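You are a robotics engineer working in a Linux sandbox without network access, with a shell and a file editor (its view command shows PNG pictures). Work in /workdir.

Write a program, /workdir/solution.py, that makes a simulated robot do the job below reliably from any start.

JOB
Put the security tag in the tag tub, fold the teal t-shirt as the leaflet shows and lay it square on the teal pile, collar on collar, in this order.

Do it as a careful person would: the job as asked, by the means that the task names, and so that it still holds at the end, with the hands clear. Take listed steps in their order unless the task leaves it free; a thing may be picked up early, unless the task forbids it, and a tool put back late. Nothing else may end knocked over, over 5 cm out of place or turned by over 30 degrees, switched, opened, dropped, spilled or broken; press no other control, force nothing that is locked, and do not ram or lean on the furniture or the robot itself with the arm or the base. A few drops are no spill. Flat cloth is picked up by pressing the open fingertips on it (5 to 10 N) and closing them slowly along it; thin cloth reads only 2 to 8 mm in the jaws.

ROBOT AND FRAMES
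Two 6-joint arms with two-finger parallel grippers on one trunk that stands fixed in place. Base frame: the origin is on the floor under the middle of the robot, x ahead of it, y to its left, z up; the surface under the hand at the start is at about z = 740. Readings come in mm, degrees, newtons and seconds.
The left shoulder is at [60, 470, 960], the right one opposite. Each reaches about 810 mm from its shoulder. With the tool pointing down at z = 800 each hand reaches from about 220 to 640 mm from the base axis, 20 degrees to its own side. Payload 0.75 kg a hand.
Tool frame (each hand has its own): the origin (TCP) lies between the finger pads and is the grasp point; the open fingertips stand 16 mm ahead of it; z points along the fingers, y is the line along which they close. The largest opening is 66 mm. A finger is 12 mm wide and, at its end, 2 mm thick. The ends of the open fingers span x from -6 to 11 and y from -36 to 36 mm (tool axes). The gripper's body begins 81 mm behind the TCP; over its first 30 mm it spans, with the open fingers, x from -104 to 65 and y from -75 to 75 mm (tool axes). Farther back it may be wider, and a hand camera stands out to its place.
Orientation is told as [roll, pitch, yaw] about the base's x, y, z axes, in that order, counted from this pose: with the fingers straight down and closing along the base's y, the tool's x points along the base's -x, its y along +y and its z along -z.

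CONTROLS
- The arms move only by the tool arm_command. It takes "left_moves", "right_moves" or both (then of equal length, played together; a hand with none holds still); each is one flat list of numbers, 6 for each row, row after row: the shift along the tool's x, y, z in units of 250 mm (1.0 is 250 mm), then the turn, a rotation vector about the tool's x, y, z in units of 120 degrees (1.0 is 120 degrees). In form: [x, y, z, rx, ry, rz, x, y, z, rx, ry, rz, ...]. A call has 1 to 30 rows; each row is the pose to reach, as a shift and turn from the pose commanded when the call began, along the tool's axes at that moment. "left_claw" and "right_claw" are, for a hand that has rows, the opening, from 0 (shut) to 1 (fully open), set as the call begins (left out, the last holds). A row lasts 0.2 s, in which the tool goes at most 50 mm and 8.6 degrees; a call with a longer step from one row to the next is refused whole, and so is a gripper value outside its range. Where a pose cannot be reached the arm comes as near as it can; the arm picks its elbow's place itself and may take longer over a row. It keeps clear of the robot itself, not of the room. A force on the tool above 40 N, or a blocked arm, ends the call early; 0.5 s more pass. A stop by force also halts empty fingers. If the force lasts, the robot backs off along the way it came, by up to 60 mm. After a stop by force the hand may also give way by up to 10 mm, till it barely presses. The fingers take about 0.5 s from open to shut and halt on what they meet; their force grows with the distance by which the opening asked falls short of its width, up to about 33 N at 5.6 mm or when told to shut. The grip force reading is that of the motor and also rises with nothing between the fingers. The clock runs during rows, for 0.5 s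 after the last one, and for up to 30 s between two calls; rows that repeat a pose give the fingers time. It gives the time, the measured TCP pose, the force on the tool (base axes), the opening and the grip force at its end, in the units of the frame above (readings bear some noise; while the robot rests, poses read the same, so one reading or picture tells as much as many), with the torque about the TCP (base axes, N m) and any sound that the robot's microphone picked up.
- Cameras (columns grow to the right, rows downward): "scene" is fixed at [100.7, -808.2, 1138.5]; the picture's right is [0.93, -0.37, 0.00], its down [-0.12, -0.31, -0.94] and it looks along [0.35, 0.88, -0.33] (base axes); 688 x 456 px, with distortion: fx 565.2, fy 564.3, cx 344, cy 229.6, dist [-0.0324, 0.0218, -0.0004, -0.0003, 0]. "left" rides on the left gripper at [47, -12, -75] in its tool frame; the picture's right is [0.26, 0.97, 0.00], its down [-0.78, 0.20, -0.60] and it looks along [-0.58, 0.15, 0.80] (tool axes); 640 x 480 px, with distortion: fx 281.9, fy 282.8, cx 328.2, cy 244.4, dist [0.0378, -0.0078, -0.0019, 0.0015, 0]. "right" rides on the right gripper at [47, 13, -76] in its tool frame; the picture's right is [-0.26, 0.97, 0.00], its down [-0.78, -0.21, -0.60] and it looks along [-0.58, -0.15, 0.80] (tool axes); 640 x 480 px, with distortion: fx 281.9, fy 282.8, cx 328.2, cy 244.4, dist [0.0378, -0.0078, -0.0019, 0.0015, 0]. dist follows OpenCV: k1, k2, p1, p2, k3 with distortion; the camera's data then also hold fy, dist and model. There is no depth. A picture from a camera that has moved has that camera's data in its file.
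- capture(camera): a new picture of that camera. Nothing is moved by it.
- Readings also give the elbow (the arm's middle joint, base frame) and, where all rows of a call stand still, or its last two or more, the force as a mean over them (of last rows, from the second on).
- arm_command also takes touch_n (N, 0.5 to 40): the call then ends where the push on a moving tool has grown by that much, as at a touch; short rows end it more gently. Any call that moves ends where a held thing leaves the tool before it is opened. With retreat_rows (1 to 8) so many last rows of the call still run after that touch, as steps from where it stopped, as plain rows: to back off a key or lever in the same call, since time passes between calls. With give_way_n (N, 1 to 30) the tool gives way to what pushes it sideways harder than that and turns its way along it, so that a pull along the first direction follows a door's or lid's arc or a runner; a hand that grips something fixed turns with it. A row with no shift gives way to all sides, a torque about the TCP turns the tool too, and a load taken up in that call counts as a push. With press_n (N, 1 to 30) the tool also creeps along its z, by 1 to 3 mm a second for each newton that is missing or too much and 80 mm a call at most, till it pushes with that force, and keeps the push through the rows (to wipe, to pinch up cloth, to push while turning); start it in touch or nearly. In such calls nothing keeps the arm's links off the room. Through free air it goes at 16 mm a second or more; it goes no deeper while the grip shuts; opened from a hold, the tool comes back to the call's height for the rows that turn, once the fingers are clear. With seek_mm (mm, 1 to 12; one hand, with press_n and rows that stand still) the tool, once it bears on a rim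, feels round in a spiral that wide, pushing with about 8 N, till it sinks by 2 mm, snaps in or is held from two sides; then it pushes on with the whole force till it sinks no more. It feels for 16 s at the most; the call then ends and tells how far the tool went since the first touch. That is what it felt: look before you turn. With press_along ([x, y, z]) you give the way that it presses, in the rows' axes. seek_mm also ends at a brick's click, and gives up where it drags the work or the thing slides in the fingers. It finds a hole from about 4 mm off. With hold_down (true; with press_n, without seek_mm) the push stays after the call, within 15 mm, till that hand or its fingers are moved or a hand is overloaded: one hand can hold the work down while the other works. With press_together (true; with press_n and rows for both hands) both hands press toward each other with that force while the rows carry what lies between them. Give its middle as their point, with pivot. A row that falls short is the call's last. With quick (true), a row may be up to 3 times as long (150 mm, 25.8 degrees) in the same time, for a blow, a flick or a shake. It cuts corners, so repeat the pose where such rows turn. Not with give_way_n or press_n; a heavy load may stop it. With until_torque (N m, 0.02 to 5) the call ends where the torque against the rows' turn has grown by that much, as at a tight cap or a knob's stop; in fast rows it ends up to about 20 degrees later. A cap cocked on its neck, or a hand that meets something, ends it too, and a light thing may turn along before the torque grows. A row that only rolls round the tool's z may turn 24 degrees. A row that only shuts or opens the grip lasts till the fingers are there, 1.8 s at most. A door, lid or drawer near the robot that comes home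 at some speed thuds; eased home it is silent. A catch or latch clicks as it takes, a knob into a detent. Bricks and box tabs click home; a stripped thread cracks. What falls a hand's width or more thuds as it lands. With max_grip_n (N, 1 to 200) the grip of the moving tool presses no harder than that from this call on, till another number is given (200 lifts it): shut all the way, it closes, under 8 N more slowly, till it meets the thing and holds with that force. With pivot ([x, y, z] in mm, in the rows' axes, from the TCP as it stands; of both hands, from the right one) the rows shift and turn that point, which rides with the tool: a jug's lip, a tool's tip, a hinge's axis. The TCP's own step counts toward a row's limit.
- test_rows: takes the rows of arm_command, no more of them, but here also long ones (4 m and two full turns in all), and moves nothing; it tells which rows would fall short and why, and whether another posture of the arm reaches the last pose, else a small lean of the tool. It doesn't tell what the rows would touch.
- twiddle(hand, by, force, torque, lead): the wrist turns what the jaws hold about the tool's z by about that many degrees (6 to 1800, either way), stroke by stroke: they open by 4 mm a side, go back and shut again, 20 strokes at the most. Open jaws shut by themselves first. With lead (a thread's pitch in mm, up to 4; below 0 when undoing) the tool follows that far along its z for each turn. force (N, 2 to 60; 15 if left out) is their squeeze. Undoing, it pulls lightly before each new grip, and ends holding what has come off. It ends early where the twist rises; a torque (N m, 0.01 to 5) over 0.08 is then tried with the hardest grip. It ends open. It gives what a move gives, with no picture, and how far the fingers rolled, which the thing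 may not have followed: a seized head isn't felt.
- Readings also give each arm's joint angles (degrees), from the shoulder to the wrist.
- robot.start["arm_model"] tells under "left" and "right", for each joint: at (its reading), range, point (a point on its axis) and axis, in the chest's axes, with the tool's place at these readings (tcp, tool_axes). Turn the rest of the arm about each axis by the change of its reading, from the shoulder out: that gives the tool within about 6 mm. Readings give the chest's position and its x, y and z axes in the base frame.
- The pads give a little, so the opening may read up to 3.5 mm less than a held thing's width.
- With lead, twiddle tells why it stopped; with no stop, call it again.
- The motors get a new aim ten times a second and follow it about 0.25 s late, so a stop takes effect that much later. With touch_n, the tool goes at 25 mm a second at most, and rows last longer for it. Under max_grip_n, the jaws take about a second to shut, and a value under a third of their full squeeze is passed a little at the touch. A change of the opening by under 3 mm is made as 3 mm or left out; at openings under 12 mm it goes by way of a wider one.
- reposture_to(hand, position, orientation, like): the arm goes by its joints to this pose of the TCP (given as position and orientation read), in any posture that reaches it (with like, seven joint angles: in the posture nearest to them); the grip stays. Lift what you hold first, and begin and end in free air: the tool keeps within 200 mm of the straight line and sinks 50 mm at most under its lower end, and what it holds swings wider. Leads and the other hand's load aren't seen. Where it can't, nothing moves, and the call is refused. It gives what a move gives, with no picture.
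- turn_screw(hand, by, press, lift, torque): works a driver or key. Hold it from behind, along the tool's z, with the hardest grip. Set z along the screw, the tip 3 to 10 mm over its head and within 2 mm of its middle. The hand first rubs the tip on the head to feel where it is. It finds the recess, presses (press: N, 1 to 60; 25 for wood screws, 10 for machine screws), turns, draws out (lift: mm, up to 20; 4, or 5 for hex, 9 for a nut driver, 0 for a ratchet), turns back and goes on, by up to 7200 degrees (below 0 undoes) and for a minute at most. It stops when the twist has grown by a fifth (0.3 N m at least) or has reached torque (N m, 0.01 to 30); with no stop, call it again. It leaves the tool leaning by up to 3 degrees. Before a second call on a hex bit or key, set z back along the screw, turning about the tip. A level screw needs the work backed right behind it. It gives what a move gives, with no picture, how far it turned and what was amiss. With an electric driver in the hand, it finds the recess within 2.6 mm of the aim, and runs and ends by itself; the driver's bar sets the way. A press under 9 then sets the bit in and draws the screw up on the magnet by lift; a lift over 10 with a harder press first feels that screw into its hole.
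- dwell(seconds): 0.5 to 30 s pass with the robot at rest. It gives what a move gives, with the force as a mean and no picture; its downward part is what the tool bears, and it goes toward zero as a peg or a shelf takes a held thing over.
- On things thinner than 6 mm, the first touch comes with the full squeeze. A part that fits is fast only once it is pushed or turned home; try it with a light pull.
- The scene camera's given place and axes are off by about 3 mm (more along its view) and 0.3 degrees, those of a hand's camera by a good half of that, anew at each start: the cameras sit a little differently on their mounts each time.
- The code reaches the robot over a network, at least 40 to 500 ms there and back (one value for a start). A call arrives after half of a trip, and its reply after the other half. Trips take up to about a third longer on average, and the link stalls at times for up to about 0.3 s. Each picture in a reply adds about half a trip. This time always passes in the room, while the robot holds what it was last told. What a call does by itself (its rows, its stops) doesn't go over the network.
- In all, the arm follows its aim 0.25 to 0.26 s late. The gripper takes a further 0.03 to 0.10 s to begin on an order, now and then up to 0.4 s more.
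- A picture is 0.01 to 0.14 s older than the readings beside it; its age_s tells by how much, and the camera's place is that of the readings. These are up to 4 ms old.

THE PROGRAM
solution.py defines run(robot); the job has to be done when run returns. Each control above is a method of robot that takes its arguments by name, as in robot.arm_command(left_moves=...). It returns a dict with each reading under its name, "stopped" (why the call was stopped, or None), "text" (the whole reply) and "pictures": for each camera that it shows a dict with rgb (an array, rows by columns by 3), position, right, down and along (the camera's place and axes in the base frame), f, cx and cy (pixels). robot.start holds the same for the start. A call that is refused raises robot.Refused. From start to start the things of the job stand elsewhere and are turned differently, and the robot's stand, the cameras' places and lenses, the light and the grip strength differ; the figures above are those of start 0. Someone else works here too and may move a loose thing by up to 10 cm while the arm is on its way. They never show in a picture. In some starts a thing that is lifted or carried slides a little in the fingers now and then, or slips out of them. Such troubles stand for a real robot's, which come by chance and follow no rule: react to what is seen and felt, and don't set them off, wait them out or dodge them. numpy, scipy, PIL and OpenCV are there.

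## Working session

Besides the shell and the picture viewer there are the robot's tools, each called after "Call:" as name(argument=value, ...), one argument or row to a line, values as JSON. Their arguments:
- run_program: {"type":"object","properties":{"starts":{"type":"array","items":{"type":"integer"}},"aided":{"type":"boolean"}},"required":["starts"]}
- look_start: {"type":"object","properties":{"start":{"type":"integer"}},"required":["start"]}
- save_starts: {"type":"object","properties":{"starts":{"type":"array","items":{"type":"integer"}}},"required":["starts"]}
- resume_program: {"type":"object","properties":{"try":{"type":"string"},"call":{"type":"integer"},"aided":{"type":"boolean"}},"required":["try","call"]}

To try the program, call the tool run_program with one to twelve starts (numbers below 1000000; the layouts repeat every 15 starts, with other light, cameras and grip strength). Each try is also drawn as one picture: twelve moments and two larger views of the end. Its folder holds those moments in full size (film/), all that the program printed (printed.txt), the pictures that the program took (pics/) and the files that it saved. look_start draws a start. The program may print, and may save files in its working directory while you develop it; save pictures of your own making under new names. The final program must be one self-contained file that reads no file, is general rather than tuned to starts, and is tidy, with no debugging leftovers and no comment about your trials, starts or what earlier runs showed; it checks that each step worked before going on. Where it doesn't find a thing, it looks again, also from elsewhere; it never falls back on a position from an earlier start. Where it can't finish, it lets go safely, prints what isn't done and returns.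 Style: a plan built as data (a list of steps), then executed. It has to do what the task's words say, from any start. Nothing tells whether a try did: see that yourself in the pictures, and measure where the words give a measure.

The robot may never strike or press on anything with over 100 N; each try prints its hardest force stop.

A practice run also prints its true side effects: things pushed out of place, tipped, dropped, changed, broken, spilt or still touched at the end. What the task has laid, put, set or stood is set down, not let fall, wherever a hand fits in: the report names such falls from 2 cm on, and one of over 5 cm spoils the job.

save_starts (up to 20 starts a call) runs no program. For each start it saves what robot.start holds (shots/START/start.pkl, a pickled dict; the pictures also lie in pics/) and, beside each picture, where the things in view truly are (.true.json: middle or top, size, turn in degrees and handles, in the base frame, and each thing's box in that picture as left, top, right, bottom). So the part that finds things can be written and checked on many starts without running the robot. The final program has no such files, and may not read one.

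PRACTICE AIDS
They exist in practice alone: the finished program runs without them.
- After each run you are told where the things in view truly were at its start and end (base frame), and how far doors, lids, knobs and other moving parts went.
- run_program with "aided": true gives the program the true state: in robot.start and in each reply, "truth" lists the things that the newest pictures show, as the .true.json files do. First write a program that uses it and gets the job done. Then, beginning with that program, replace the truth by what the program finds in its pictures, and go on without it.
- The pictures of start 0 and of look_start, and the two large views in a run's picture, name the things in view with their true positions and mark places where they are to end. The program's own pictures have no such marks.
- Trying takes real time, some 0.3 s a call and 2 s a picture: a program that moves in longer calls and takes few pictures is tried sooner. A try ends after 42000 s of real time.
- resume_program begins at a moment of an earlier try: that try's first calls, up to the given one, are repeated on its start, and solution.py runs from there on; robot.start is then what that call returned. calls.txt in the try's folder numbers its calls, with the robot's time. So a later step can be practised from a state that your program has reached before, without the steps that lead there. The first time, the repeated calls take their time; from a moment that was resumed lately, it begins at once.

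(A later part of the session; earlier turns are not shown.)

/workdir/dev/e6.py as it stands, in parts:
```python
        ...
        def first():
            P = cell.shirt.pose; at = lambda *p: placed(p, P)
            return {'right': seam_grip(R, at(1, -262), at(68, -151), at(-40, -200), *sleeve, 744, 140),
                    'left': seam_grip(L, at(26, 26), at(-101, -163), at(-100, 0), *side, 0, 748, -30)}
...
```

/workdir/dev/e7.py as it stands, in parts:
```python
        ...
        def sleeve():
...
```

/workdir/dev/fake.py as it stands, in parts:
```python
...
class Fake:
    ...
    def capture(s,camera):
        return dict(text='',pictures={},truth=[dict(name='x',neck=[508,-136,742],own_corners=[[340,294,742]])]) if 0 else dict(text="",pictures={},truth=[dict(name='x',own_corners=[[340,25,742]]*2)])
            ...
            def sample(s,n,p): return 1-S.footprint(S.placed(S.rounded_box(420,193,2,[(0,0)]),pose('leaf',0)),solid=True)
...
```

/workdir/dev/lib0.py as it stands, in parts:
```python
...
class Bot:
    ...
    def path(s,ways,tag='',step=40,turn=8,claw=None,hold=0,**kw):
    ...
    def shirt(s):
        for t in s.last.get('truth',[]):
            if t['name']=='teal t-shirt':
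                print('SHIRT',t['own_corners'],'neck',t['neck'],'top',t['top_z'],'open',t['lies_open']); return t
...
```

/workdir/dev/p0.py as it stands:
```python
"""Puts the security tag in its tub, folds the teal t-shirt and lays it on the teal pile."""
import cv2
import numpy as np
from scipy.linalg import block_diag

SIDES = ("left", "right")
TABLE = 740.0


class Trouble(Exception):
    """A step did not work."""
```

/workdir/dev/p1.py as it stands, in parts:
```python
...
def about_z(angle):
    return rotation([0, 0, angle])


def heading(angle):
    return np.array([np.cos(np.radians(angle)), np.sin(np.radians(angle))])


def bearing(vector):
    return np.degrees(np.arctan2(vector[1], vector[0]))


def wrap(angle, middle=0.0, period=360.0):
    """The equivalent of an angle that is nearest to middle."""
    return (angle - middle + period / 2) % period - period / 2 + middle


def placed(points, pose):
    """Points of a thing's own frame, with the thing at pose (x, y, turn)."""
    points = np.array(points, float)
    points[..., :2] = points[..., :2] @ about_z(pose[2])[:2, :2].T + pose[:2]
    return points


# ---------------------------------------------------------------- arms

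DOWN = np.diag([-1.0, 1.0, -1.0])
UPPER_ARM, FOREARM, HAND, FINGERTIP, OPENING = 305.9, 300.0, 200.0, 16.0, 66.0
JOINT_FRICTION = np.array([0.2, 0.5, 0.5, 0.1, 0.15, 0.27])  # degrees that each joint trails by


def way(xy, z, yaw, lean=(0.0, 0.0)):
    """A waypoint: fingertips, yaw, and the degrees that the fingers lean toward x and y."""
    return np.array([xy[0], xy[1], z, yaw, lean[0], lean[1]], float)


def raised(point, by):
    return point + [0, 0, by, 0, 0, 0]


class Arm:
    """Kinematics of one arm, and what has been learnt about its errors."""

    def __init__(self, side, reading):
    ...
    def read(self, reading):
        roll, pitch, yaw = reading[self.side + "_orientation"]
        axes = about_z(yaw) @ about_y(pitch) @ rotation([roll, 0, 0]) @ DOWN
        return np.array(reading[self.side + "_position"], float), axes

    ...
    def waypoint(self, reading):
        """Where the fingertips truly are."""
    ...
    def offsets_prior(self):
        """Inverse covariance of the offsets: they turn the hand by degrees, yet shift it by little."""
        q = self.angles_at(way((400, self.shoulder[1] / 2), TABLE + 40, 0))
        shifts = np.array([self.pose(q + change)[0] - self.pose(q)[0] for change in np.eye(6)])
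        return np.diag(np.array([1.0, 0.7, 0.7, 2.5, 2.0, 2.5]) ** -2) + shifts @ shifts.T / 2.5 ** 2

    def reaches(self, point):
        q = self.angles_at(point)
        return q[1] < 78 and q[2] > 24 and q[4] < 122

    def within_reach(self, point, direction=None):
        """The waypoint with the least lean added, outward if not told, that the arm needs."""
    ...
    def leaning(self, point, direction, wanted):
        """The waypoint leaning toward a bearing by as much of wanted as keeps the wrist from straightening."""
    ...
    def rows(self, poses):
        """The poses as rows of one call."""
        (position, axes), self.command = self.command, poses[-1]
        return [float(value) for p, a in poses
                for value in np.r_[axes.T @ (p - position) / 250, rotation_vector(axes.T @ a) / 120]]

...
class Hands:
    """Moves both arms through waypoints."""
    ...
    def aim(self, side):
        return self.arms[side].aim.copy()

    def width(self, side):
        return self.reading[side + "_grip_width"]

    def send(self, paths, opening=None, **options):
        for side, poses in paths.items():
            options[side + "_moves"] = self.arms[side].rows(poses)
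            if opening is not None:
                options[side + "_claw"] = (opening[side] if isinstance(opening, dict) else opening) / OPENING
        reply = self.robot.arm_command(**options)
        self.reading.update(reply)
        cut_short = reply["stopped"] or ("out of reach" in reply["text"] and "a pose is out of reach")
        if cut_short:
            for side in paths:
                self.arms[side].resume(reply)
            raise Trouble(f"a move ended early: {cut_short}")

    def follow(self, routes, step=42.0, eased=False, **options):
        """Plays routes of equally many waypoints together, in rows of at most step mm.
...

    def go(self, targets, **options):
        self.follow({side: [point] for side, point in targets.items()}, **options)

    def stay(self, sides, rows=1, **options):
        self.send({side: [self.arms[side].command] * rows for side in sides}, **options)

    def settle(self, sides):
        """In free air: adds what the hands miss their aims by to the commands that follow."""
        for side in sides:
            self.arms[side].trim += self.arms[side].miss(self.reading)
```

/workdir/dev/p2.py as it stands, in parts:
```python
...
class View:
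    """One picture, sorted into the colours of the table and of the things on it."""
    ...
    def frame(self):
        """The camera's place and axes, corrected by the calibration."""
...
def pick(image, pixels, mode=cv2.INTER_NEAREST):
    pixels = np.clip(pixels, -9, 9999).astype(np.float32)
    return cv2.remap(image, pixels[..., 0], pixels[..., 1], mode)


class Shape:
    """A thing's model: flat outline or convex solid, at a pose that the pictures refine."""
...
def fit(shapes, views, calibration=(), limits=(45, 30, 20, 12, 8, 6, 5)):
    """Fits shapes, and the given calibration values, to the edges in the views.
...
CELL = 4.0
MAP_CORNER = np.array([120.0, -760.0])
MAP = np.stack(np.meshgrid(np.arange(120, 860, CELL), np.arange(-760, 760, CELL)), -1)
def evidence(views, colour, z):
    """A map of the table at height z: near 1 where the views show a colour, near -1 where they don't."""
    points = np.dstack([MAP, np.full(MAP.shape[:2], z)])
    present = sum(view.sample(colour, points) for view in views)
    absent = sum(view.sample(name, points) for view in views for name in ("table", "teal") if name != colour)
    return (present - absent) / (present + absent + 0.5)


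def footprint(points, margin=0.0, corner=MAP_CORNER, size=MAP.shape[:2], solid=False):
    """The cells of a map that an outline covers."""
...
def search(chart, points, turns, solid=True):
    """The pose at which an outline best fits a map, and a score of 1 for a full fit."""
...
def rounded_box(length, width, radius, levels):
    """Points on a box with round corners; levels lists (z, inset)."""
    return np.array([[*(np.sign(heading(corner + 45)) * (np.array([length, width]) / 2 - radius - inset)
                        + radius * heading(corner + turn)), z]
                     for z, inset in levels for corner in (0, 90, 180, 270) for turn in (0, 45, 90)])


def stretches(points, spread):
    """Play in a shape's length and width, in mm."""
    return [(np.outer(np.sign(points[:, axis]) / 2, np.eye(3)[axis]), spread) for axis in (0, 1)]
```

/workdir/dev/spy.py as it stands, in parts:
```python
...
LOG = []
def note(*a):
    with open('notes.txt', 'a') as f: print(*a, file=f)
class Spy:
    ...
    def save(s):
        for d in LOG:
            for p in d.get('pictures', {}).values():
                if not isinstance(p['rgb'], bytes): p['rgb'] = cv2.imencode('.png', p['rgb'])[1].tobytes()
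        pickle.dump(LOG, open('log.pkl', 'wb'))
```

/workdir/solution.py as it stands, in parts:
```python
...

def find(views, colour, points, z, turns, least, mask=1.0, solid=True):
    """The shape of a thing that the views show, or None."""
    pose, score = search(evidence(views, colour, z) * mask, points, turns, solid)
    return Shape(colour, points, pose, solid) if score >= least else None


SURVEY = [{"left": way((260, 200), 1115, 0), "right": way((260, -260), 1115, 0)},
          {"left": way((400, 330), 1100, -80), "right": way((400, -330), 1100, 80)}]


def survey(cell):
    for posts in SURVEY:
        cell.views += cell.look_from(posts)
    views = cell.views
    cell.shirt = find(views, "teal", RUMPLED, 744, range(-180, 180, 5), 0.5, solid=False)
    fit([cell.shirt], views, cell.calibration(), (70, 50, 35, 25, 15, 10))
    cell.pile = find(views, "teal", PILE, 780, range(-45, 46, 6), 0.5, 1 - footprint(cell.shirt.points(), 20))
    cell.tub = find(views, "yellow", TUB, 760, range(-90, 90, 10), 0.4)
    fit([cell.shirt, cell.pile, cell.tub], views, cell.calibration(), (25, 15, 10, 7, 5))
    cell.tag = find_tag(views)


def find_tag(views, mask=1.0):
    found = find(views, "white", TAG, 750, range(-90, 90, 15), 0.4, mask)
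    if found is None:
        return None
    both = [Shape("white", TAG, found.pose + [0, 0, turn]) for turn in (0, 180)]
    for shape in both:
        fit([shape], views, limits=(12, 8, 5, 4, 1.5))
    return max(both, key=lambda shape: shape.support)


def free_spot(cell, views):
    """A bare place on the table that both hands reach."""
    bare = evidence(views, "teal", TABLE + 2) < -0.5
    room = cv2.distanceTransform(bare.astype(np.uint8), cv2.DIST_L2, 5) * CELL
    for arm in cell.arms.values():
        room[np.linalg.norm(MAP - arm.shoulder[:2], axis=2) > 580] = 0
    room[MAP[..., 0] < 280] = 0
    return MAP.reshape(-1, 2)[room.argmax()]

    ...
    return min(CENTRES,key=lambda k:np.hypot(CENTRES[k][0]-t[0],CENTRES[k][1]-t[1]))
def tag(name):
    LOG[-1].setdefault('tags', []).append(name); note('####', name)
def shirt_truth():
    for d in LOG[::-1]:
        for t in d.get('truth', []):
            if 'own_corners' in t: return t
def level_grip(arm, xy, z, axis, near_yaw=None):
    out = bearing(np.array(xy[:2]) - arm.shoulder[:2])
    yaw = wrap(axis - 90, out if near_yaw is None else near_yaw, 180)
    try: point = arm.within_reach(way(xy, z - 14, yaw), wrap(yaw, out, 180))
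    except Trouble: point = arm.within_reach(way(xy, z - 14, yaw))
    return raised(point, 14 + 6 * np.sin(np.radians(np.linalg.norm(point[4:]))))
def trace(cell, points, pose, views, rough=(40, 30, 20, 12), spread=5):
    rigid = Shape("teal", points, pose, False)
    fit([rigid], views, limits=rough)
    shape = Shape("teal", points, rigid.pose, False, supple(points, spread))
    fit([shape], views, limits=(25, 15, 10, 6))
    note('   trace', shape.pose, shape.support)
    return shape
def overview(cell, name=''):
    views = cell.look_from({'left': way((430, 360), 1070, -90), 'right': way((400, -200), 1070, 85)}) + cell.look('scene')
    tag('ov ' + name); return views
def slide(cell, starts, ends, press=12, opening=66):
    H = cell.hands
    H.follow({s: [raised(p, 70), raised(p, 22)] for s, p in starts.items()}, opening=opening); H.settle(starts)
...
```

View /workdir/dev/z.png

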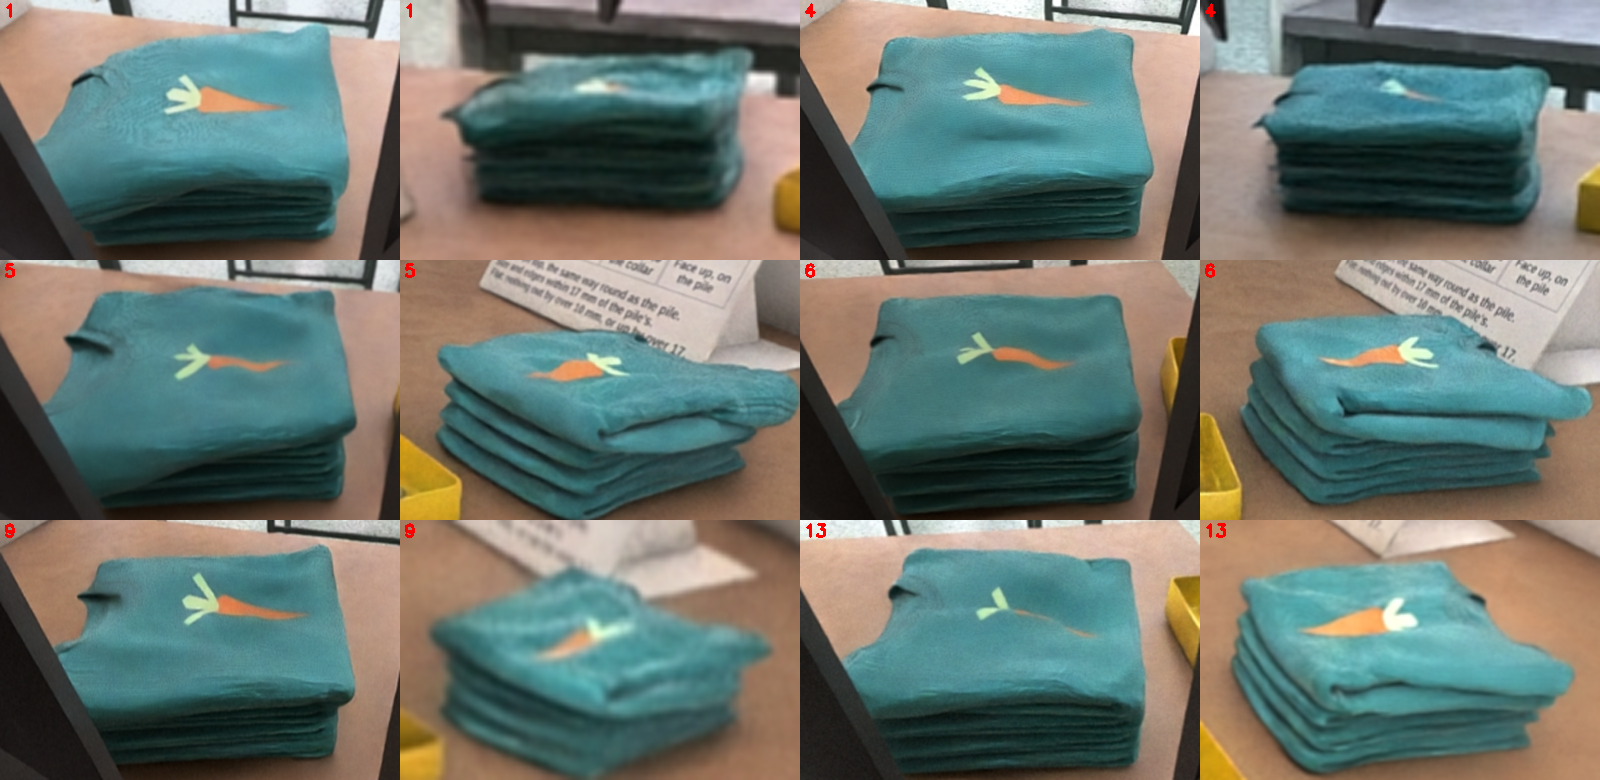

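```bash
cd /workdir/dev && mkdir -p old && cp p[0-9].py x[0-9].py spy.py e13.py b.sh old/ && cp ../solution.py old/solution_e13.py && rm x[0-9].py && 
python3 - <<'E'
import re
s=open('p0.py').read()
s=s.replace('import cv2\n','from collections import namedtuple\n\nimport cv2\n')
open('p0.py','w').write(s)
s=open('p1.py').read()
s=s.replace('''    points[..., :2] = points[..., :2] @ about_z(pose[2])[:2, :2].T + pose[:2]
    return points
''','''    points[..., :2] = points[..., :2] @ about_z(pose[2])[:2, :2].T + pose[:2]
    return points


def within(points, pose):
    """Points of the table, in the frame of a thing at pose."""
    return (np.asarray(points)[..., :2] - pose[:2]) @ about_z(pose[2])[:2, :2]


def distance(a, b):
    return np.linalg.norm(np.asarray(a)[..., :2] - np.asarray(b)[:2], axis=-1)
''')
s=s.replace('''        (position, axes), self.command = self.command, poses[-1]
''','''        position, axes = self.command
''')
s=s.replace('''        self.reading.update(reply)
        cut_short''','''        self.reading.update(reply)
        for side, poses in paths.items():
            self.arms[side].command = poses[-1]
        cut_short''')
s=s.replace('''    def go(self, targets, **options):
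        self.follow({side: [point] for side, point in targets.items()}, **options)
''','''    def go(self, *stops, **options):
        """Moves through stops, each of which gives a waypoint for the same hands."""
        self.follow({side: [stop[side] for stop in stops] for side in stops[0]}, **options)
''')
s=s.replace('''def raised(point, by):
    return point + [0, 0, by, 0, 0, 0]
''','''def raised(point, by):
    return point + [0, 0, by, 0, 0, 0]


def above(stop, by):
    return {side: raised(point, by) for side, point in stop.items()}
''')
open('p1.py','w').write(s)
s=open('p2.py').read()
i=s.index('def stretches'); s=s[:i].rstrip()+'\n'
s+='''

def find(views, colour, points, z, turns, least, mask=1.0, solid=True):
    """The shape of a thing that the views show, or None."""
    pose, score = search(evidence(views, colour, z) * mask, points, turns, solid)
    note('   find', colour, len(points), pose, round(score, 2))  #DEV
    return Shape(colour, points, pose, solid) if score >= least else None


def area(views, colour, points):
    """How much of a colour the best of the views shows inside a flat outline, in square mm."""
    cells = np.dstack([MAP, np.full(MAP.shape[:2], points[0, 2])])
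    return max((view.sample(colour, cells) * footprint(points)).sum() for view in views) * CELL ** 2


FINE_MAP = np.stack(np.meshgrid(np.arange(140, 780, CELL / 2), np.arange(-640, 700, CELL / 2)), -1)


def silhouette(views, z, other=None):
    """The outline of the largest teal patch at height z, leaving out what another shape covers."""
    points = np.dstack([FINE_MAP, np.full(FINE_MAP.shape[:2], z)])
    votes = 0
    for view in views:
        teal = view.sample("teal", points)
        if other is not None:
            eye, corners = view.frame()[0], other.points()
            shadow = eye[:2] + (corners[:, :2] - eye[:2]) * (eye[2] - z) / (eye[2] - corners[:, 2:])
            teal *= 1 - footprint((shadow - FINE_MAP[0, 0]) * 2, 24, 0, FINE_MAP.shape[:2], True)
        votes = votes + teal - view.sample("table", points)
    cells = (cv2.GaussianBlur(votes, (0, 0), 1.0) > 0.3).astype(np.uint8)
    cells = cv2.morphologyEx(cells, cv2.MORPH_CLOSE, np.ones((5, 5)))
    contours = cv2.findContours(cells, cv2.RETR_EXTERNAL, cv2.CHAIN_APPROX_NONE)[0]
    require(contours, "the shirt is not in view")
    return FINE_MAP[0, 0] + CELL / 2 * max(contours, key=cv2.contourArea)[:, 0]


def farthest(points, direction):
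    reach = points @ heading(direction)
    return points[reach > reach.max() - 2].mean(axis=0)


def extent(points, axis, sign, low, high):
    """How far an outline reaches one way along an axis, between two values of the other axis."""
    lanes = [sign * points[np.abs(points[:, 1 - axis] - lane) <= 2, axis] for lane in np.arange(low, high, 4.0)]
    ends = [lane.max() for lane in lanes if len(lane)]
    require(ends, "a part of the shirt is not where it should be")
    return np.median(ends)


def oblong(outline, turn):
    """Pose, length, and widths at the back and the front of a roughly oblong outline."""
    for _ in range(3):
        points = within(outline, [0, 0, turn])
        low, high = np.percentile(points, [3, 97], axis=0)
        middle, half = (low + high) / 2, (high - low) / 2
        front, back = (extent(points - middle, 0, sign, -0.7 * half[1], 0.7 * half[1]) for sign in (1, -1))
        left, right = np.array([[extent(points - middle, 1, sign, start, start + half[0] / 2)
                                 for start in (-0.8 * half[0], 0.2 * half[0])] for sign in (1, -1)])
        centre = (left - right) / 2
        place = placed(middle + [(front - back) / 2, centre.mean()], [0, 0, turn])
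        turn += bearing([half[0], centre[1] - centre[0]])
    return np.r_[place, turn], front + back, left + right
'''
open('p2.py','w').write(s)
s=open('p0.py').read().rstrip()+'''


def require(condition, complaint):
    if not condition:
        raise Trouble(complaint)
'''
open('p0.py','w').write(s)
E
cat > p3.py <<'E'


# ---------------------------------------------------------------- the things

# The shirt's own frame: x toward the collar, the origin midway between the tips of the sleeves.
# It comes face up, with the hem thrown slantwise over the chest.
RUMPLED = [(-87, 204, 742), (-73, 167, 742), (-125, 168, 743), (-180, 169, 744), (-248, 213, 746), (-276, 171, 750),
           (-232, 88, 750), (-190, 6, 750), (-146, -80, 750), (-101, -163, 749), (-76, -167, 742), (-87, -204, 742),
           (1, -262, 742), (37, -207, 742), (68, -151, 742), (109, -52, 742), (100, -35, 742), (95, 0, 742),
           (100, 35, 742), (109, 52, 742), (68, 151, 742), (37, 207, 742), (1, 262, 742)]
RUMPLED_HEM, RUMPLED_TOP, HEM_CORNER = RUMPLED[1:8], RUMPLED[14:], (-248, 213)
# Face down: the side that lies open, and the whole outline with the other side folded in.
OPEN_SIDE = [(100, -35, 742), (95, 0, 742), (100, 35, 742), (109, 52, 742), (68, 151, 742), (37, 207, 742),
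             (1, 262, 742), (-87, 204, 742), (-74, 167, 742), (-200, 168, 742), (-335, 168, 742), (-335, 40, 742)]
HALF_FOLDED = OPEN_SIDE + [(-335, -88, 746), (94, -88, 746), (109, -52, 742)]
PILE = np.array([(x, side * y, z) for side in (1, -1) for x, y, z in [
    (-117, 0, 746), (-114, 62, 746), (-106, 83, 746), (20, 91, 746), (90, 93, 746), (112, 53, 746),
    (-111, 0, 795), (-108, 60, 795), (-102, 84, 795), (20, 92, 795), (87, 90, 795), (98, 53, 795)]], float)
PILE_WITH_SHIRT = np.vstack([PILE, rounded_box(220, 186, 12, [(818, 0)])])
PILE_TOP, PILE_LENGTH, PILE_WIDTH = 802.0, 229.0, 189.0
TUB = rounded_box(131, 81, 8, [(741, 3), (780, 0)])
TAG = np.vstack([rounded_box(60, 22, 6, [(741, 0), (750, 0)]),
                 rounded_box(24, 24, 11, [(752, 0), (763, 4)]) + [18, 0, 0]])

Folded = namedtuple("Folded", "pose length widths outline")


class Cell:
    """The robot, and what it knows of the table."""

    def __init__(self, robot):
        self.robot = robot
        self.hands = Hands(robot)
        self.arms = self.hands.arms
        self.mounts = {camera: np.zeros(6) for camera in (*SIDES, "scene")}
        self.overview = self.take_in(robot.start)  # the views of the whole table
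        self.views = []  # the views that the next step goes by
        self.shirt = self.folded = self.pile = self.tub = None
        self.home = None  # where the pile belongs, once it has been moved
        self.laid = False  # whether the shirt has been put on the pile
        self.retries = 0  # of the step in hand

    def take_in(self, reply):
        return [View(picture, self.mounts[camera], self.arms.get(camera), self.hands.reading)
                for camera, picture in reply["pictures"].items()]

    def look(self, *cameras):
        return [view for camera in cameras for view in self.take_in(self.robot.capture(camera=camera))]

    def look_from(self, posts):
        self.hands.go(posts, opening=OPENING)
        return self.look(*posts)

    def calibration(self):
        mount = np.diag(np.array([1.5, 1.5, 1.5, 0.15, 0.15, 0.15]) ** -2)
        return ([(arm.offsets, arm.offsets_prior()) for arm in self.arms.values()]
                + [(values, mount if camera in SIDES else mount / 3) for camera, values in self.mounts.items()])

    def off_pile(self):
        return 1 - footprint(self.pile.points(), 40, solid=True)


LOOKOUTS = [{"left": way((260, 200), 1115, 0), "right": way((260, -260), 1115, 0)},
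            {"left": way((400, 330), 1100, -80), "right": way((400, -330), 1100, 80)},
            {"left": way((400, 200), 1080, 40), "right": way((400, -200), 1080, -40)},
            {"left": way((280, 430), 1080, 0, (-12, 0)), "right": way((280, -60), 1080, 0, (-12, 0))}]


def survey(cell):
    for posts in LOOKOUTS[2:] if cell.retries else LOOKOUTS[:2]:
        cell.overview += cell.look_from(posts)


def see_things(cell):
    """Finds shirt, pile and tub, and with them the errors of the arms and cameras."""
    views = cell.overview
    cell.shirt = find(views, "teal", RUMPLED, 744, range(-180, 180, 5), 0.5, solid=False)
    require(cell.shirt, "the shirt is not to be seen")
    fit([cell.shirt], views, cell.calibration(), (70, 50, 35, 25, 15, 10))
    cell.pile = find(views, "teal", PILE, 780, range(-45, 46, 6), 0.5, 1 - footprint(cell.shirt.points(), 20))
    require(cell.pile, "the pile is not to be seen")
    cell.tub = find(views, "yellow", TUB, 760, range(-90, 90, 10), 0.4)
    require(cell.tub, "the tub is not to be seen")
    fit([cell.shirt, cell.pile, cell.tub], views, cell.calibration(), (25, 15, 10, 7, 5))
    note('   things', cell.shirt.pose, cell.pile.pose, cell.tub.pose)  #DEV
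E
cat > p4.py <<'E'


# ---------------------------------------------------------------- the tag

def find_tag(views, mask=1.0):
    found = find(views, "white", TAG, 750, range(-90, 90, 15), 0.4, mask)
    if found is None:
        return None
    both_ways = [Shape("white", TAG, found.pose + [0, 0, turn]) for turn in (0, 180)]
    for shape in both_ways:
        fit([shape], views, limits=(12, 8, 5, 4, 1.5))
    return max(both_ways, key=lambda shape: shape.support)


def locate_tag(cell):
    """The tag's pose; looks from one place after another till it shows."""
    mask = 1 - footprint(cell.tub.points(), 12, solid=True)
    tag = None if cell.retries else find_tag(cell.overview, mask)
    views = []
    for posts in LOOKOUTS:
        if tag is None:
            views += cell.look_from(posts)
            tag = find_tag(views, mask)
    require(tag, "the tag is not to be seen")
    return tag.pose


def free_spot(cell):
    """A bare place on the table that both hands reach."""
    bare = evidence(cell.overview, "teal", TABLE + 2) < -0.5
    room = cv2.distanceTransform(bare.astype(np.uint8), cv2.DIST_L2, 5) * CELL
    for arm in cell.arms.values():
        room[distance(MAP, arm.shoulder) > 580] = 0
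    room[MAP[..., 0] < 280] = 0
    return MAP.reshape(-1, 2)[room.argmax()]


def off_trunk(xy, z, yaw):
    """A waypoint that leans enough to keep the gripper's body off the robot's trunk."""
    return way(xy, z, yaw, (-max(0, 280 - xy[0]) / 3, 0))


def take_tag(cell, side, pose):
    """Looks closely at the tag and grips it across; gives the waypoint of the grip."""
    hands = cell.hands
    yaw = wrap(pose[2], -30 if side == "left" else 20, 180)
    hands.go({side: off_trunk(pose, TABLE + 170, yaw)}, {side: off_trunk(pose, TABLE + 90, yaw)}, opening=OPENING)
    views = cell.look(side)
    tag = find_tag(views, footprint([pose, pose], 150))
    require(tag, "the tag is no longer where it was")
    on_cloth = area(views, "teal", placed(rounded_box(70, 50, 8, [(745, 0)]), tag.pose)) > 700
    grip = off_trunk(placed([12 if on_cloth else 3, 0], tag.pose), TABLE + (12 if on_cloth else 4),
                     wrap(tag.pose[2], yaw, 180))
    grip[2] += 16 * abs(np.sin(np.radians(grip[4:] @ heading(grip[3] + 90))))
    note('   tag', tag.pose, tag.support, on_cloth, grip)  #DEV
    hands.go({side: raised(grip, 70)}, {side: raised(grip, 35)}, opening=46)
    hands.settle([side])
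    hands.go({side: grip}, step=20)
    hands.stay([side], opening=0)
    require(8 < hands.width(side) < 34, "the fingers missed the tag")
    return grip


def set_tag_down(cell, side, goal):
    hands = cell.hands
    hands.settle([side])
    hands.go({side: goal}, step=20)
    hands.stay([side], opening=hands.width(side) + 9)
    hands.go({side: raised(goal, 90)})


def look_at_tub(cell):
    views = cell.look_from({"right": way((max(cell.tub.pose[0] - 30, 250), cell.tub.pose[1]), 960, 0, (-15, 0))})
    tub = find(views, "yellow", TUB, 760, range(-90, 90, 10), 0.4)
    if tub is None:
        tub = find(cell.look_from(LOOKOUTS[0]) + cell.look("scene"), "yellow", TUB, 760, range(-90, 90, 10), 0.4)
    require(tub, "the tub is not to be seen")
    fit([tub], views, limits=(15, 10, 7, 5))
    note('   tub', tub.pose, tub.support)  #DEV
    cell.tub = tub
    return views


def move_tag(cell):
    """Carries the tag low to the tub, by way of a spot on the table if only the left hand reaches it."""
    hands = cell.hands
    pose = locate_tag(cell)
    if distance(pose, cell.arms["right"].shoulder) > 590:
        hands.go({"right": LOOKOUTS[1]["right"]})
        grip = take_tag(cell, "left", pose)
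        goal = way(free_spot(cell), grip[2] + 1, 0)
        hands.go({"left": raised(grip, 32)}, {"left": raised(goal, 32)})
        set_tag_down(cell, "left", goal)
        pose = goal[[0, 1, 3]]
    hands.go({"left": LOOKOUTS[1]["left"]})
    look_at_tub(cell)
    grip = take_tag(cell, "right", pose)
    across = wrap(cell.tub.pose[2] + 90, 0, 180)
    goal = off_trunk(cell.tub.pose, grip[2] + 6, across - np.copysign(40, across))
    hands.go({"right": raised(grip, 50)}, {"right": raised(goal, 45)})
    set_tag_down(cell, "right", goal)


def see_tag_in_tub(cell):
    views = look_at_tub(cell)
    floor = placed(rounded_box(112, 62, 8, [(754, 0)]), cell.tub.pose)
    note('   in tub', area(views, "pale", floor), area(views, "white", floor), area(views, "yellow", floor)); tag('tub')  #DEV
    require(area(views, "grey", floor) > 400, "the tag is not in the tub")
E
cat > p5.py <<'E'


# ---------------------------------------------------------------- handling cloth

def level_grip(arm, xy, z, axis, near_yaw=None):
    """A waypoint at which the fingers close along a bearing, with both tips at one height."""
    outward = bearing(xy[:2] - arm.shoulder[:2])
    yaw = wrap(axis - 90, outward if near_yaw is None else near_yaw, 180)
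    try:
        point = arm.within_reach(way(xy, z - 14, yaw), wrap(yaw, outward, 180))
    except Trouble:
        point = arm.within_reach(way(xy, z - 14, yaw))
    return raised(point, 14 + 6 * np.sin(np.radians(np.linalg.norm(point[4:]))))


def straddle(arm, edge, inward, opening, near_yaw, outside=7):
    """A grip with one finger on the cloth and the other just outside its edge."""
    return level_grip(arm, edge[:2] + (opening / 2 - outside) * heading(inward), TABLE + 2, inward, near_yaw)


def firm(cell, spots):
    """The aims that press the fingertips on spots with about 10 N; an arm is softer the farther it reaches."""
    return {side: raised(point, -np.clip(2 + (distance(point, cell.arms[side].shoulder) - 300) / 35, 3, 12))
            for side, point in spots.items()}


def press_on(cell, spots, opening):
    hands = cell.hands
    hands.go(above(spots, 65), above(spots, 20), opening=opening)
    hands.settle(spots)
    hands.go(firm(cell, spots), step=12)
    sunk = {side: point[2] - cell.arms[side].waypoint(hands.reading)[2] for side, point in spots.items()}
    if max(sunk.values()) > 3:
        for side in spots:
            cell.arms[side].trim[2] -= np.clip(sunk[side], 0, 5)
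        hands.go(firm(cell, spots), step=12)


def pinch(cell, grips, opening, lift):
    """Pinches cloth up; gives the waypoints at which the fingers began to close."""
    hands = cell.hands
    press_on(cell, grips, opening)
    pressed = {side: cell.arms[side].waypoint(hands.reading) for side in grips}
    peek(cell, 'before', *(grips if K('peek', 0) else ()))  #DEV
    hands.stay(grips, opening=0)
    hands.go(above(grips, lift), step=20)
    require(min(map(hands.width, grips)) > 0.8, "the fingers missed the cloth")
    return pressed


def drag(cell, spots, start, goal, z, axis):
    """Slides the shirt from one pose to another under open fingers, set on spots of its own frame."""
    def stop(share, yaws):
        pose = start + share * (goal - start)
        return {side: level_grip(cell.arms[side], placed(spot, pose), z, pose[2] + axis, yaws.get(side))
                for side, spot in spots.items()}

    yaws = {side: point[3] for side, point in stop(0.5, {}).items()}
    first, *path = [stop(share, yaws) for share in np.linspace(0, 1, 7)]
    cell.hands.go(above(first, 150))
    press_on(cell, first, OPENING)
    cell.hands.go(*[firm(cell, spots) for spots in path], step=16)
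    cell.hands.go(above(path[-1], 80), step=25)


def stroke_out(cell, strokes, length, opening=20):
    """Lets go of cloth and strokes the pinched part flat; strokes gives each hand's bearing and height."""
    hands = cell.hands
    hands.stay(strokes, opening=opening)
    hands.go(*[{side: np.r_[hands.aim(side)[:2] + far * heading(toward), z + up, hands.aim(side)[3:]]
                for side, (toward, z) in strokes.items()}
               for far, up in ((14, 0), (length, 0), (length + 5, 70))], step=15)


def gable(start, end):
    """Waypoints that fold cloth over while it hangs straight down from the fingers."""
    points = []
    for share, height in ((0.12, 0.3), (0.44, 0.95), (0.56, 1), (0.9, 0.28)):
        points.append(start + share * (end - start))
        points[-1][2] = max(TABLE + 4 + 0.46 * height * distance(start, end), end[2] + 3 if share > 0.5 else 0)
    return points + [end]
E
cat > p6.py <<'E'


# ---------------------------------------------------------------- folding

IN_FRONT = np.array([385.0, -45.0, -47.0])  # where both hands reach a shoulder and a corner of the hem
SPREAD = np.array([350.0, -12.0, -92.0])  # where the shirt comes to lie face down
STRIP_WIDTH = K('width', 172.0)  # less than the pile's: the shoulders widen again when the shirt is lifted


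def find_rumpled(cell, views, turns):
    cell.shirt = find(views, "teal", RUMPLED, 744, turns, 0.5, cell.off_pile(), solid=False)
    require(cell.shirt, "the shirt is not to be seen")
    fit([cell.shirt], views, limits=(30, 20, 12, 8, 5))
    note('   shirt', cell.shirt.pose, cell.shirt.support)  #DEV


def draw_in(cell):
    views = cell.look_from(LOOKOUTS[0])
    if cell.retries:
        views += cell.look_from(LOOKOUTS[1])
    find_rumpled(cell, views, range(-180, 180, 5))
    drag(cell, {"right": (-50, -100), "left": (-10, 125)}, cell.shirt.pose, IN_FRONT, TABLE + 5, 0)


def see_shirt_in_front(cell):
    cell.views = cell.look_from({"left": way((290, 300), 1000, 0), "right": way((440, -70), 1000, 45)})
    tag('ov drag')  #DEV
    find_rumpled(cell, cell.views, range(-90, 0, 5))
    pose = cell.shirt.pose
    require(distance(pose, IN_FRONT) < 45 and abs(pose[2] - IN_FRONT[2]) < 20, "the shirt has not come along")


def spread(cell):
    """Hangs the shirt from one side, lays it out face down toward the robot and folds the held side in."""
    hands, opening = cell.hands, 36 + 4 * cell.retries
    top, hem = (Shape("teal", part, cell.shirt.pose, False) for part in (RUMPLED_TOP, RUMPLED_HEM))
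    fit([top], cell.views, limits=(12, 8, 5))
    fit([hem], cell.views, limits=(15, 12, 8, 5))
    seam = np.array([77.5, 128.0])
    corner = placed(HEM_CORNER + 4 * heading(-34), hem.pose)
    grips = {"right": straddle(cell.arms["right"], placed(seam, top.pose), top.pose[2] + 195, opening, 60),
             "left": straddle(cell.arms["left"], corner, min(hem.pose[2] - 100, -140), opening, 125, 5)}
    pinch(cell, grips, opening, 22)
    shoulder, corner = seam + (opening - 7) * heading(195), np.array([opening - 343.0, 150.0])
    y, (apart, lower) = -14 - shoulder[0], shoulder - corner
    hang, turn = TABLE + 248 + shoulder[1], grips["left"][3] + 88

    def stop(x, z):
        return {"right": way((x, y), z, 20), "left": way((x, y + apart), z - lower, -88)}

    hands.go({"right": way((480, -40), 870, 45), "left": way((390, 270), 890, 0.6 * turn - 88)},
             {"right": way((480, -55), 1000, 25), "left": way((460, 285), 1040, 0.2 * turn - 88)},
             stop(500, hang + 25), step=35)
    hands.go(stop(626, hang + 18), step=14, eased=True)
    hands.settle(SIDES)
    hands.stay(SIDES, 5)
    hands.go(stop(622, hang + 8), stop(594, hang - 15), stop(550, hang - 86), stop(485, hang - 116), stop(388, 890),
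             stop(292, 782), step=25, eased=True)
    lying = Shape("teal", OPEN_SIDE[2:], SPREAD, False)
    fit([lying], cell.look("left", "right", "scene"), limits=(45, 30, 20, 12, 8, 5))
    tag('laid')  #DEV
    narrower = 190 - STRIP_WIDTH
    more = narrower + np.clip(1.3 * (placed((-290, 0), lying.pose)[0] - 365), -30, 25) * (lying.support > 30)
    note('   lying', lying.pose, lying.support, more)  #DEV
    hands.follow({"right": [way((x + narrower, y), z, 20) for x, z in ((270, 768), (267, 759), (267, 759))],
                  "left": [way((x + share * more, y + apart - 1), z, -88)
                           for x, share, z in ((281, 0.5, 800), (287, 0.8, 778), (303, 1, 759))]}, step=15)
    stroke_out(cell, {"left": (10, TABLE + 14), "right": (-70, TABLE + 16)}, 44)


def see_half_folded(cell):
    cell.views = cell.look_from({"left": way((270, 270), 1090, 0), "right": way((270, -55), 1090, 0)})
    peek(cell, 'ov half', 'scene')  #DEV
    found = find(cell.views, "teal", HALF_FOLDED, 744, range(-115, -65, 4), 0.65, cell.off_pile(), solid=False)
    require(found, "the shirt does not lie spread out")
    cell.shirt = Shape("teal", OPEN_SIDE, found.pose, False)
    fit([cell.shirt], cell.views, limits=(30, 20, 12, 8, 5))


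def fold_far_side(cell):
    """Folds the far side in by its hem and the tip of its sleeve."""
    hands, pose, opening = cell.hands, cell.shirt.pose, 40 + 4 * cell.retries
    points = within(silhouette(cell.views, TABLE + 5, cell.pile), pose)
    near = np.array([extent(points, 1, -1, *lane) for lane in ((-315, -265), (20, 70))])
    far = np.clip(STRIP_WIDTH + np.array([-5, 0]) - near, 72, 102)
    tip, corner = farthest(points, 85) + 8 * heading(-59), farthest(points, 135)
    edge = np.array([corner[0] + 20, extent(points, 1, 1, corner[0] + 10, corner[0] + 40)])
    note('   half', pose, cell.shirt.support, 'near', near, 'tip', tip, 'corner', corner)  #DEV
    grips = {"right": straddle(cell.arms["right"], placed(tip, pose), pose[2] + 235, opening, 55),
             "left": straddle(cell.arms["left"], placed(edge, pose), pose[2] - 90, opening, -90)}
    pinch(cell, grips, opening, 15)
    pose = pose + np.r_[20 * heading(pose[2] + 85), 0]  # closing fingers draw the whole shirt toward them
    routes = {}
    for side, start, inward, turn in (("right", tip, 235, K('turn', 50)), ("left", edge, -90, 0)):
        u, v = start + (opening - 7) * heading(inward)
        crease, slope = np.interp(u, [-290, 45], far), (far[1] - far[0]) / 335
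        mirrored = (u + 2 * (v - crease) * slope, 2 * crease - v + 10)
        routes[side] = gable(grips[side], way(placed(mirrored, pose), TABLE + 22, grips[side][3] + turn))
    hands.follow(routes, step=20)
    stroke_out(cell, {"left": (pose[2] - 90, TABLE + 16), "right": (pose[2] - 55, TABLE + 19)}, 42)


def see_strip(cell):
    views = cell.look_from({"left": way((280, 270), 1090, 0), "right": way((280, -55), 1090, 0)})
    peek(cell, 'ov strip', 'scene')  #DEV
    outline = silhouette(views, TABLE + 8, cell.pile)
    cell.folded = strip = Folded(*oblong(outline, cell.shirt.pose[2]), outline)
    note('   strip', *strip[:3])  #DEV
    require(380 < strip.length < 460 and np.ptp(within(outline, strip.pose)[:, 1]) < 260,
            "the sides of the shirt are not folded in")


def halve(cell):
    """Lifts the strip by its shoulders and turns the chest over onto the hem, so that it lies face up."""
    hands, (pose, length, widths, outline), opening = cell.hands, cell.folded, K('shoulder', 46) + 4 * cell.retries
    points = within(outline, pose)
    edges = {side: sign * extent(points, 1, sign, length / 2 - 80, length / 2 - 30)
             for side, sign in (("left", -1), ("right", 1))}
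    grips = {}
    for side, yaw, lean in (("left", -90, -7), ("right", 90, -15)):
        v = edges[side] - np.copysign(K('vin', 18), edges[side])
        top = extent(points, 0, 1, v - 6, v + 6)
        grips[side] = way(placed((top + 7 - opening / 2, v), pose), TABLE + 5, pose[2] + yaw, (lean, 0))
    hands.go({"left": way((grips["left"][0], 90), 950, -180), "right": way((grips["right"][0], -170), 950, 0)})
    held = {side: within(point, pose) for side, point in pinch(cell, grips, opening, 15).items()}
    middle = (held["left"] + held["right"]) / 2
    note('   held', held, edges)  #DEV

    def stop(ahead, height, slope, aside=0.0):
        """The hands above the strip's line, with the cloth between them at a slope."""
        waypoints = {}
        for side, grip in grips.items():
            u, v = held[side] - middle
            place = middle + [ahead + u * heading(slope)[0], aside + v + np.copysign(K('apart', 2), v)]
            point = np.r_[placed(place, pose), TABLE + height + u * heading(slope)[1], grip[3:]]
            waypoints[side] = cell.arms[side].within_reach(point, -90 if side == "left" else 90)
        return waypoints

    hands.go(stop(45, 90, 25), stop(75, 240, 65), stop(80, 300, 75), stop(68, 200, 95), step=22, eased=True)
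    points = within(silhouette(cell.look("right"), TABLE + 6, cell.pile), pose)
    peek(cell, 'chest up', 'scene')  #DEV
    hem = -extent(points, 0, -1, edges["right"] - 55, edges["right"] - 15)
    aside = extent(points, 1, 1, hem + 15, hem + 75) - extent(within(outline, pose), 1, 1, -195, -135)
    aside = np.clip(aside, -25, 25) + K('aside', 0)
    end = np.clip(hem - middle[0], -150, -70) + opening - K('beyond', 62)
    note('   hem', hem, hem - middle[0], 'aside', aside, 'end', end)  #DEV
    hands.go(stop(end + 165, 185, 100, 0.6 * aside), stop(end + 70, 95, 150, aside), step=18, eased=True)
    hands.settle(SIDES)
    hands.go(stop(end + 22, 50, 168, aside), stop(end, 28, 180, aside), step=16)
    peek(cell, 'chest down', 'scene')  #DEV
    stroke_out(cell, {"left": (pose[2] + 180, TABLE + K('lz', 25)), "right": (pose[2] + 180, TABLE + K('rz', 32))},
               opening + 5, 22)
    hands.go({"left": hands.aim("left") + [10, 170, 90, 0, 0, 0], "right": way((440, -120), 940, 0, (-14, 0))})
    cell.folded = cell.folded._replace(pose=pose + [0, 0, 180])


def measure_packet(cell, views):
    """The folded shirt on the table, from its fold to the tips of its collar."""
    outline = silhouette(views, TABLE + 12, cell.pile)
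    pose, _, widths = oblong(outline, cell.folded.pose[2])
    points = within(outline, pose)
    front = np.mean([extent(points, 0, 1, *lane) for lane in ((-72, -44), (44, 72))])
    back = extent(points, 0, -1, -60, 60)
    pose[:2] = placed(((front - back) / 2, 0), pose)
    cell.folded = Folded(pose, front + back, widths, outline)
    note('   packet', *cell.folded[:3], area(views, "orange", placed(rounded_box(140, 100, 8, [(765, 0)]), pose)))  #DEV
    require(180 < front + back < 280 and 140 < widths.mean() < 240, "the folded shirt has not the right size")


def see_packet(cell):
    cell.views = cell.look_from({"left": way((280, 130), 1090, 0), "right": way((280, -200), 1090, 0)})
    peek(cell, 'ov packet', 'scene')  #DEV
    measure_packet(cell, cell.views)
E
cat > p7.py <<'E'


# ---------------------------------------------------------------- the pile
# The folded shirt keeps its shape only when both hands carry it, and the left one does not reach the pile.
# So the pile is slid toward the middle of the table to take the shirt, and then back to its place.

ASIDE = np.array([432.0, 168.0, 27.0])  # where the folded shirt waits beside the pile
CREEP = 0.4  # the share of the fingers' way along its side that a pushed pile follows


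def arc(start, goal, share):
    """A pose on the arc that leads from one pose to another."""
    turn = goal[2] - start[2]
    chord = about_z((share - 1) * turn / 2)[:2, :2] @ (goal - start)[:2]
    return np.r_[start[:2] + chord * share * np.sinc(share * turn / 360) / np.sinc(turn / 360), start[2] + share * turn]


def course(start, goal):
    """The way from one pose to another: along the pile's length, and across it."""
    return within(goal, [start[0], start[1], (start[2] + goal[2]) / 2])


def find_pile(cell, views):
    mask = footprint([cell.pile.pose, cell.pile.pose if cell.home is None else cell.home], 260)
    if not cell.laid:
        mask *= 1 - footprint(cell.folded.outline, 12)
    pile = find(views, "teal", PILE_WITH_SHIRT if cell.laid else PILE, 790, range(-48, 61, 6), 0.45, mask)
    require(pile, "the pile is not to be seen")
    fit([pile], views, limits=(30, 20, 12, 8, 5))
    note('   pile', pile.pose, pile.support, piles())  #DEV
    cell.pile = pile


def see_pile(cell):
    y = cell.pile.pose[1]
    cell.views = cell.look_from({"left": way((380, 230), 1050, -45), "right": way((290, y + 30), 1100, 0)})
    cell.views += cell.look_from({"right": way((400, y - 130), 1100, 50)}) + cell.look("scene")
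    find_pile(cell, cell.views)


def draw_aside(cell):
    see_pile(cell)
    drag(cell, {"left": (45, 0)}, cell.folded.pose, ASIDE, TABLE + 10, 90)
    cell.folded = cell.folded._replace(pose=ASIDE)


def see_packet_aside(cell):
    views = cell.look_from({"left": way((300, 170), 1090, 0), "right": way((330, -130), 1090, 20)})
    measure_packet(cell, views)
    require(distance(cell.folded.pose, ASIDE) < 50, "the folded shirt has not come along")
    find_pile(cell, views + cell.views[1:])


def meeting_place(cell):
    """A pose for the pile that both hands reach well, and that it gets to clear of the other things."""
    cells = np.dstack([MAP, np.full(MAP.shape[:2], TABLE)])
    free = sum(view.sample("table", cells) for view in cell.overview + cell.views)
    free = (free + footprint(cell.pile.points(), 30, solid=True) > 0).astype(np.uint8)
    free = cv2.morphologyEx(free, cv2.MORPH_CLOSE, np.ones((5, 5))) * (footprint(cell.tub.points(), solid=True) == 0)
    room = cv2.distanceTransform(free.astype(np.uint8), cv2.DIST_L2, 5) * CELL
    ends = np.vstack([np.linspace((x, -94), (x, 94), 9) for x in (-115, 115)])
    start = cell.pile.pose

    def worth(goal):
        swept = np.array([placed(ends, arc(start, goal, share)) for share in np.linspace(0.1, 1, 19)])
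        gap = pick(room, (swept - MAP_CORNER) / CELL).min()
        stretch = distance(placed((122, 60), goal), cell.arms["left"].shoulder)
        worth.last = gap, stretch, course(start, goal)  #DEV
        return (min(gap, 35) - 0.3 * max(stretch - 630, 0) - 0.02 * course(start, goal)[0] ** 2
                - 0.2 * abs(goal[2] - 22) - 0.5 * max(420 - goal[0], 0))

    goal = max((np.array([x, -95.0, turn]) for x in range(400, 520, 5) for turn in range(3, 43, 3)), key=worth)
    note('   meet', start, goal, worth(goal), worth.last)  #DEV
    return goal


def push_pile(cell, side, goal, lean):
    """Pushes the pile along an arc with the backs of two open fingers, as far as the hand reaches."""
    hands, arm, start = cell.hands, cell.arms[side], cell.pile.pose
    along, across = course(start, goal)
    slide = np.clip(along / CREEP - along, -60, 60)
    behind = -np.sign(across)
    # A pile turns about a point that is the nearer, the farther off its middle it is pushed.
    lever = np.clip(7000 * np.radians(goal[2] - start[2]) / across, -35, 35) - 12

    def pusher(share, gap=0.0, up=0.0):
        pose = arc(start, goal, share)
        toward = pose[2] - 90 * behind
        spot = placed((lever + slide * (share - 0.5), behind * (97 + gap)), pose)
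        point = way(spot, TABLE + 8 - 4 * share + up, toward)
        if side == "left":
            point = arm.within_reach(arm.leaning(point, toward, lean), toward)
        else:
            point = arm.within_reach(point + np.r_[0, 0, 0, 0, lean * heading(toward)], pose[2])
        return {side: raised(point, 36 * abs(np.sin(np.radians(point[4:] @ heading(pose[2])))))}

    def reached(share):
        return distance(placed((lever, behind * 97), arc(start, goal, share)), arm.shoulder) < 700

    end = max(filter(reached, np.linspace(0, 1, 41)), default=0.0)
    require(end > 0, f"the {side} hand does not reach the pile")
    hands.go(pusher(0, 30, 170), opening=OPENING)
    hands.go(pusher(0, 30, 25))
    hands.settle([side])
    cell.pile.values = np.array(arc(start, goal, end))
    hands.go(pusher(0, 18), *map(pusher, np.linspace(0, end, 9)), step=16)
    peek(cell, 'pushed', 'scene'); note(piles(), cell.pile.pose, lever, slide)  #DEV
    hands.go(pusher(end, 25, 8), pusher(end, 40, 170))


def fetch_pile(cell):
    if cell.home is None:
        cell.home = cell.pile.pose.copy()
    push_pile(cell, "right", meeting_place(cell), 20)


def see_both(cell):
    views = cell.look_from({"left": way((300, 130), 1090, 0), "right": way((330, -130), 1090, 20)})
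    find_pile(cell, views + cell.look("scene"))
    tag('ov met')  #DEV
    measure_packet(cell, views)
    require(cell.pile.pose[1] > -135, "the pile has not come along")


def lay_on_pile(cell):
    """Hangs the folded shirt from its fold and lays it down on the pile, collar first."""
    hands, (start, length, widths, _) = cell.hands, cell.folded
    opening, tilt = K('fold', 52) + 6 * cell.retries, 15
    goal = np.r_[placed((0, K('gy', 5)), cell.pile.pose), cell.pile.pose[2] + K('gt', 1.5)]
    half, hang = widths[0] / 2 - K('inset', 30), length - 0.66 * opening + 8
    fold, top = -length / 2, PILE_TOP + hang + 35
    end = fold + 0.66 * opening - 4 + K('gx', 0)

    def stop(pose, ahead, z):
        inward = K('lean0', (16, 21)) if pose is start else K('lean1', (24, 15))
        return {side: cell.arms[side].within_reach(way(
            placed((ahead, sign * half), pose), z, pose[2] - 90,
            tilt * heading(pose[2]) + lean * heading(pose[2] - 90 * sign)))
            for side, sign, lean in zip(SIDES, (1, -1), inward)}

    grips = stop(start, fold - 4 + opening / 2, TABLE + 5 + opening / 2 * np.sin(np.radians(tilt)))
    hands.go(above(grips, 150))
    pinch(cell, grips, opening, 20)
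    hands.go(stop(start, fold + 50, 810), stop(start, -fold - 85, TABLE + length - 50), stop(start, -fold - 80, top),
             step=22, eased=True)
    hands.go(stop(goal, 122, top), step=20, eased=True)
    hands.settle(SIDES)
    hands.stay(SIDES, 4)
    peek(cell, 'over pile', 'scene')  #DEV
    cell.laid = True
    hands.go(stop(goal, 122, PILE_TOP + hang + 12), stop(goal, 92, PILE_TOP + hang - 15),
             stop(goal, end + 50, PILE_TOP + 80), stop(goal, end, PILE_TOP + 24), step=16, eased=True)
    hands.stay(SIDES, opening=40)
    hands.go(stop(goal, end - 30, PILE_TOP + 24), stop(goal, end - 55, PILE_TOP + 28),
             stop(goal, end - 55, PILE_TOP + 120), step=18)


def see_shirt_on_pile(cell):
    pose = cell.pile.pose
    views = cell.look_from({"left": way((330, 190), 1090, -20), "right": way(placed((-85, 35), pose), 1100, pose[2], (-6, 0))})
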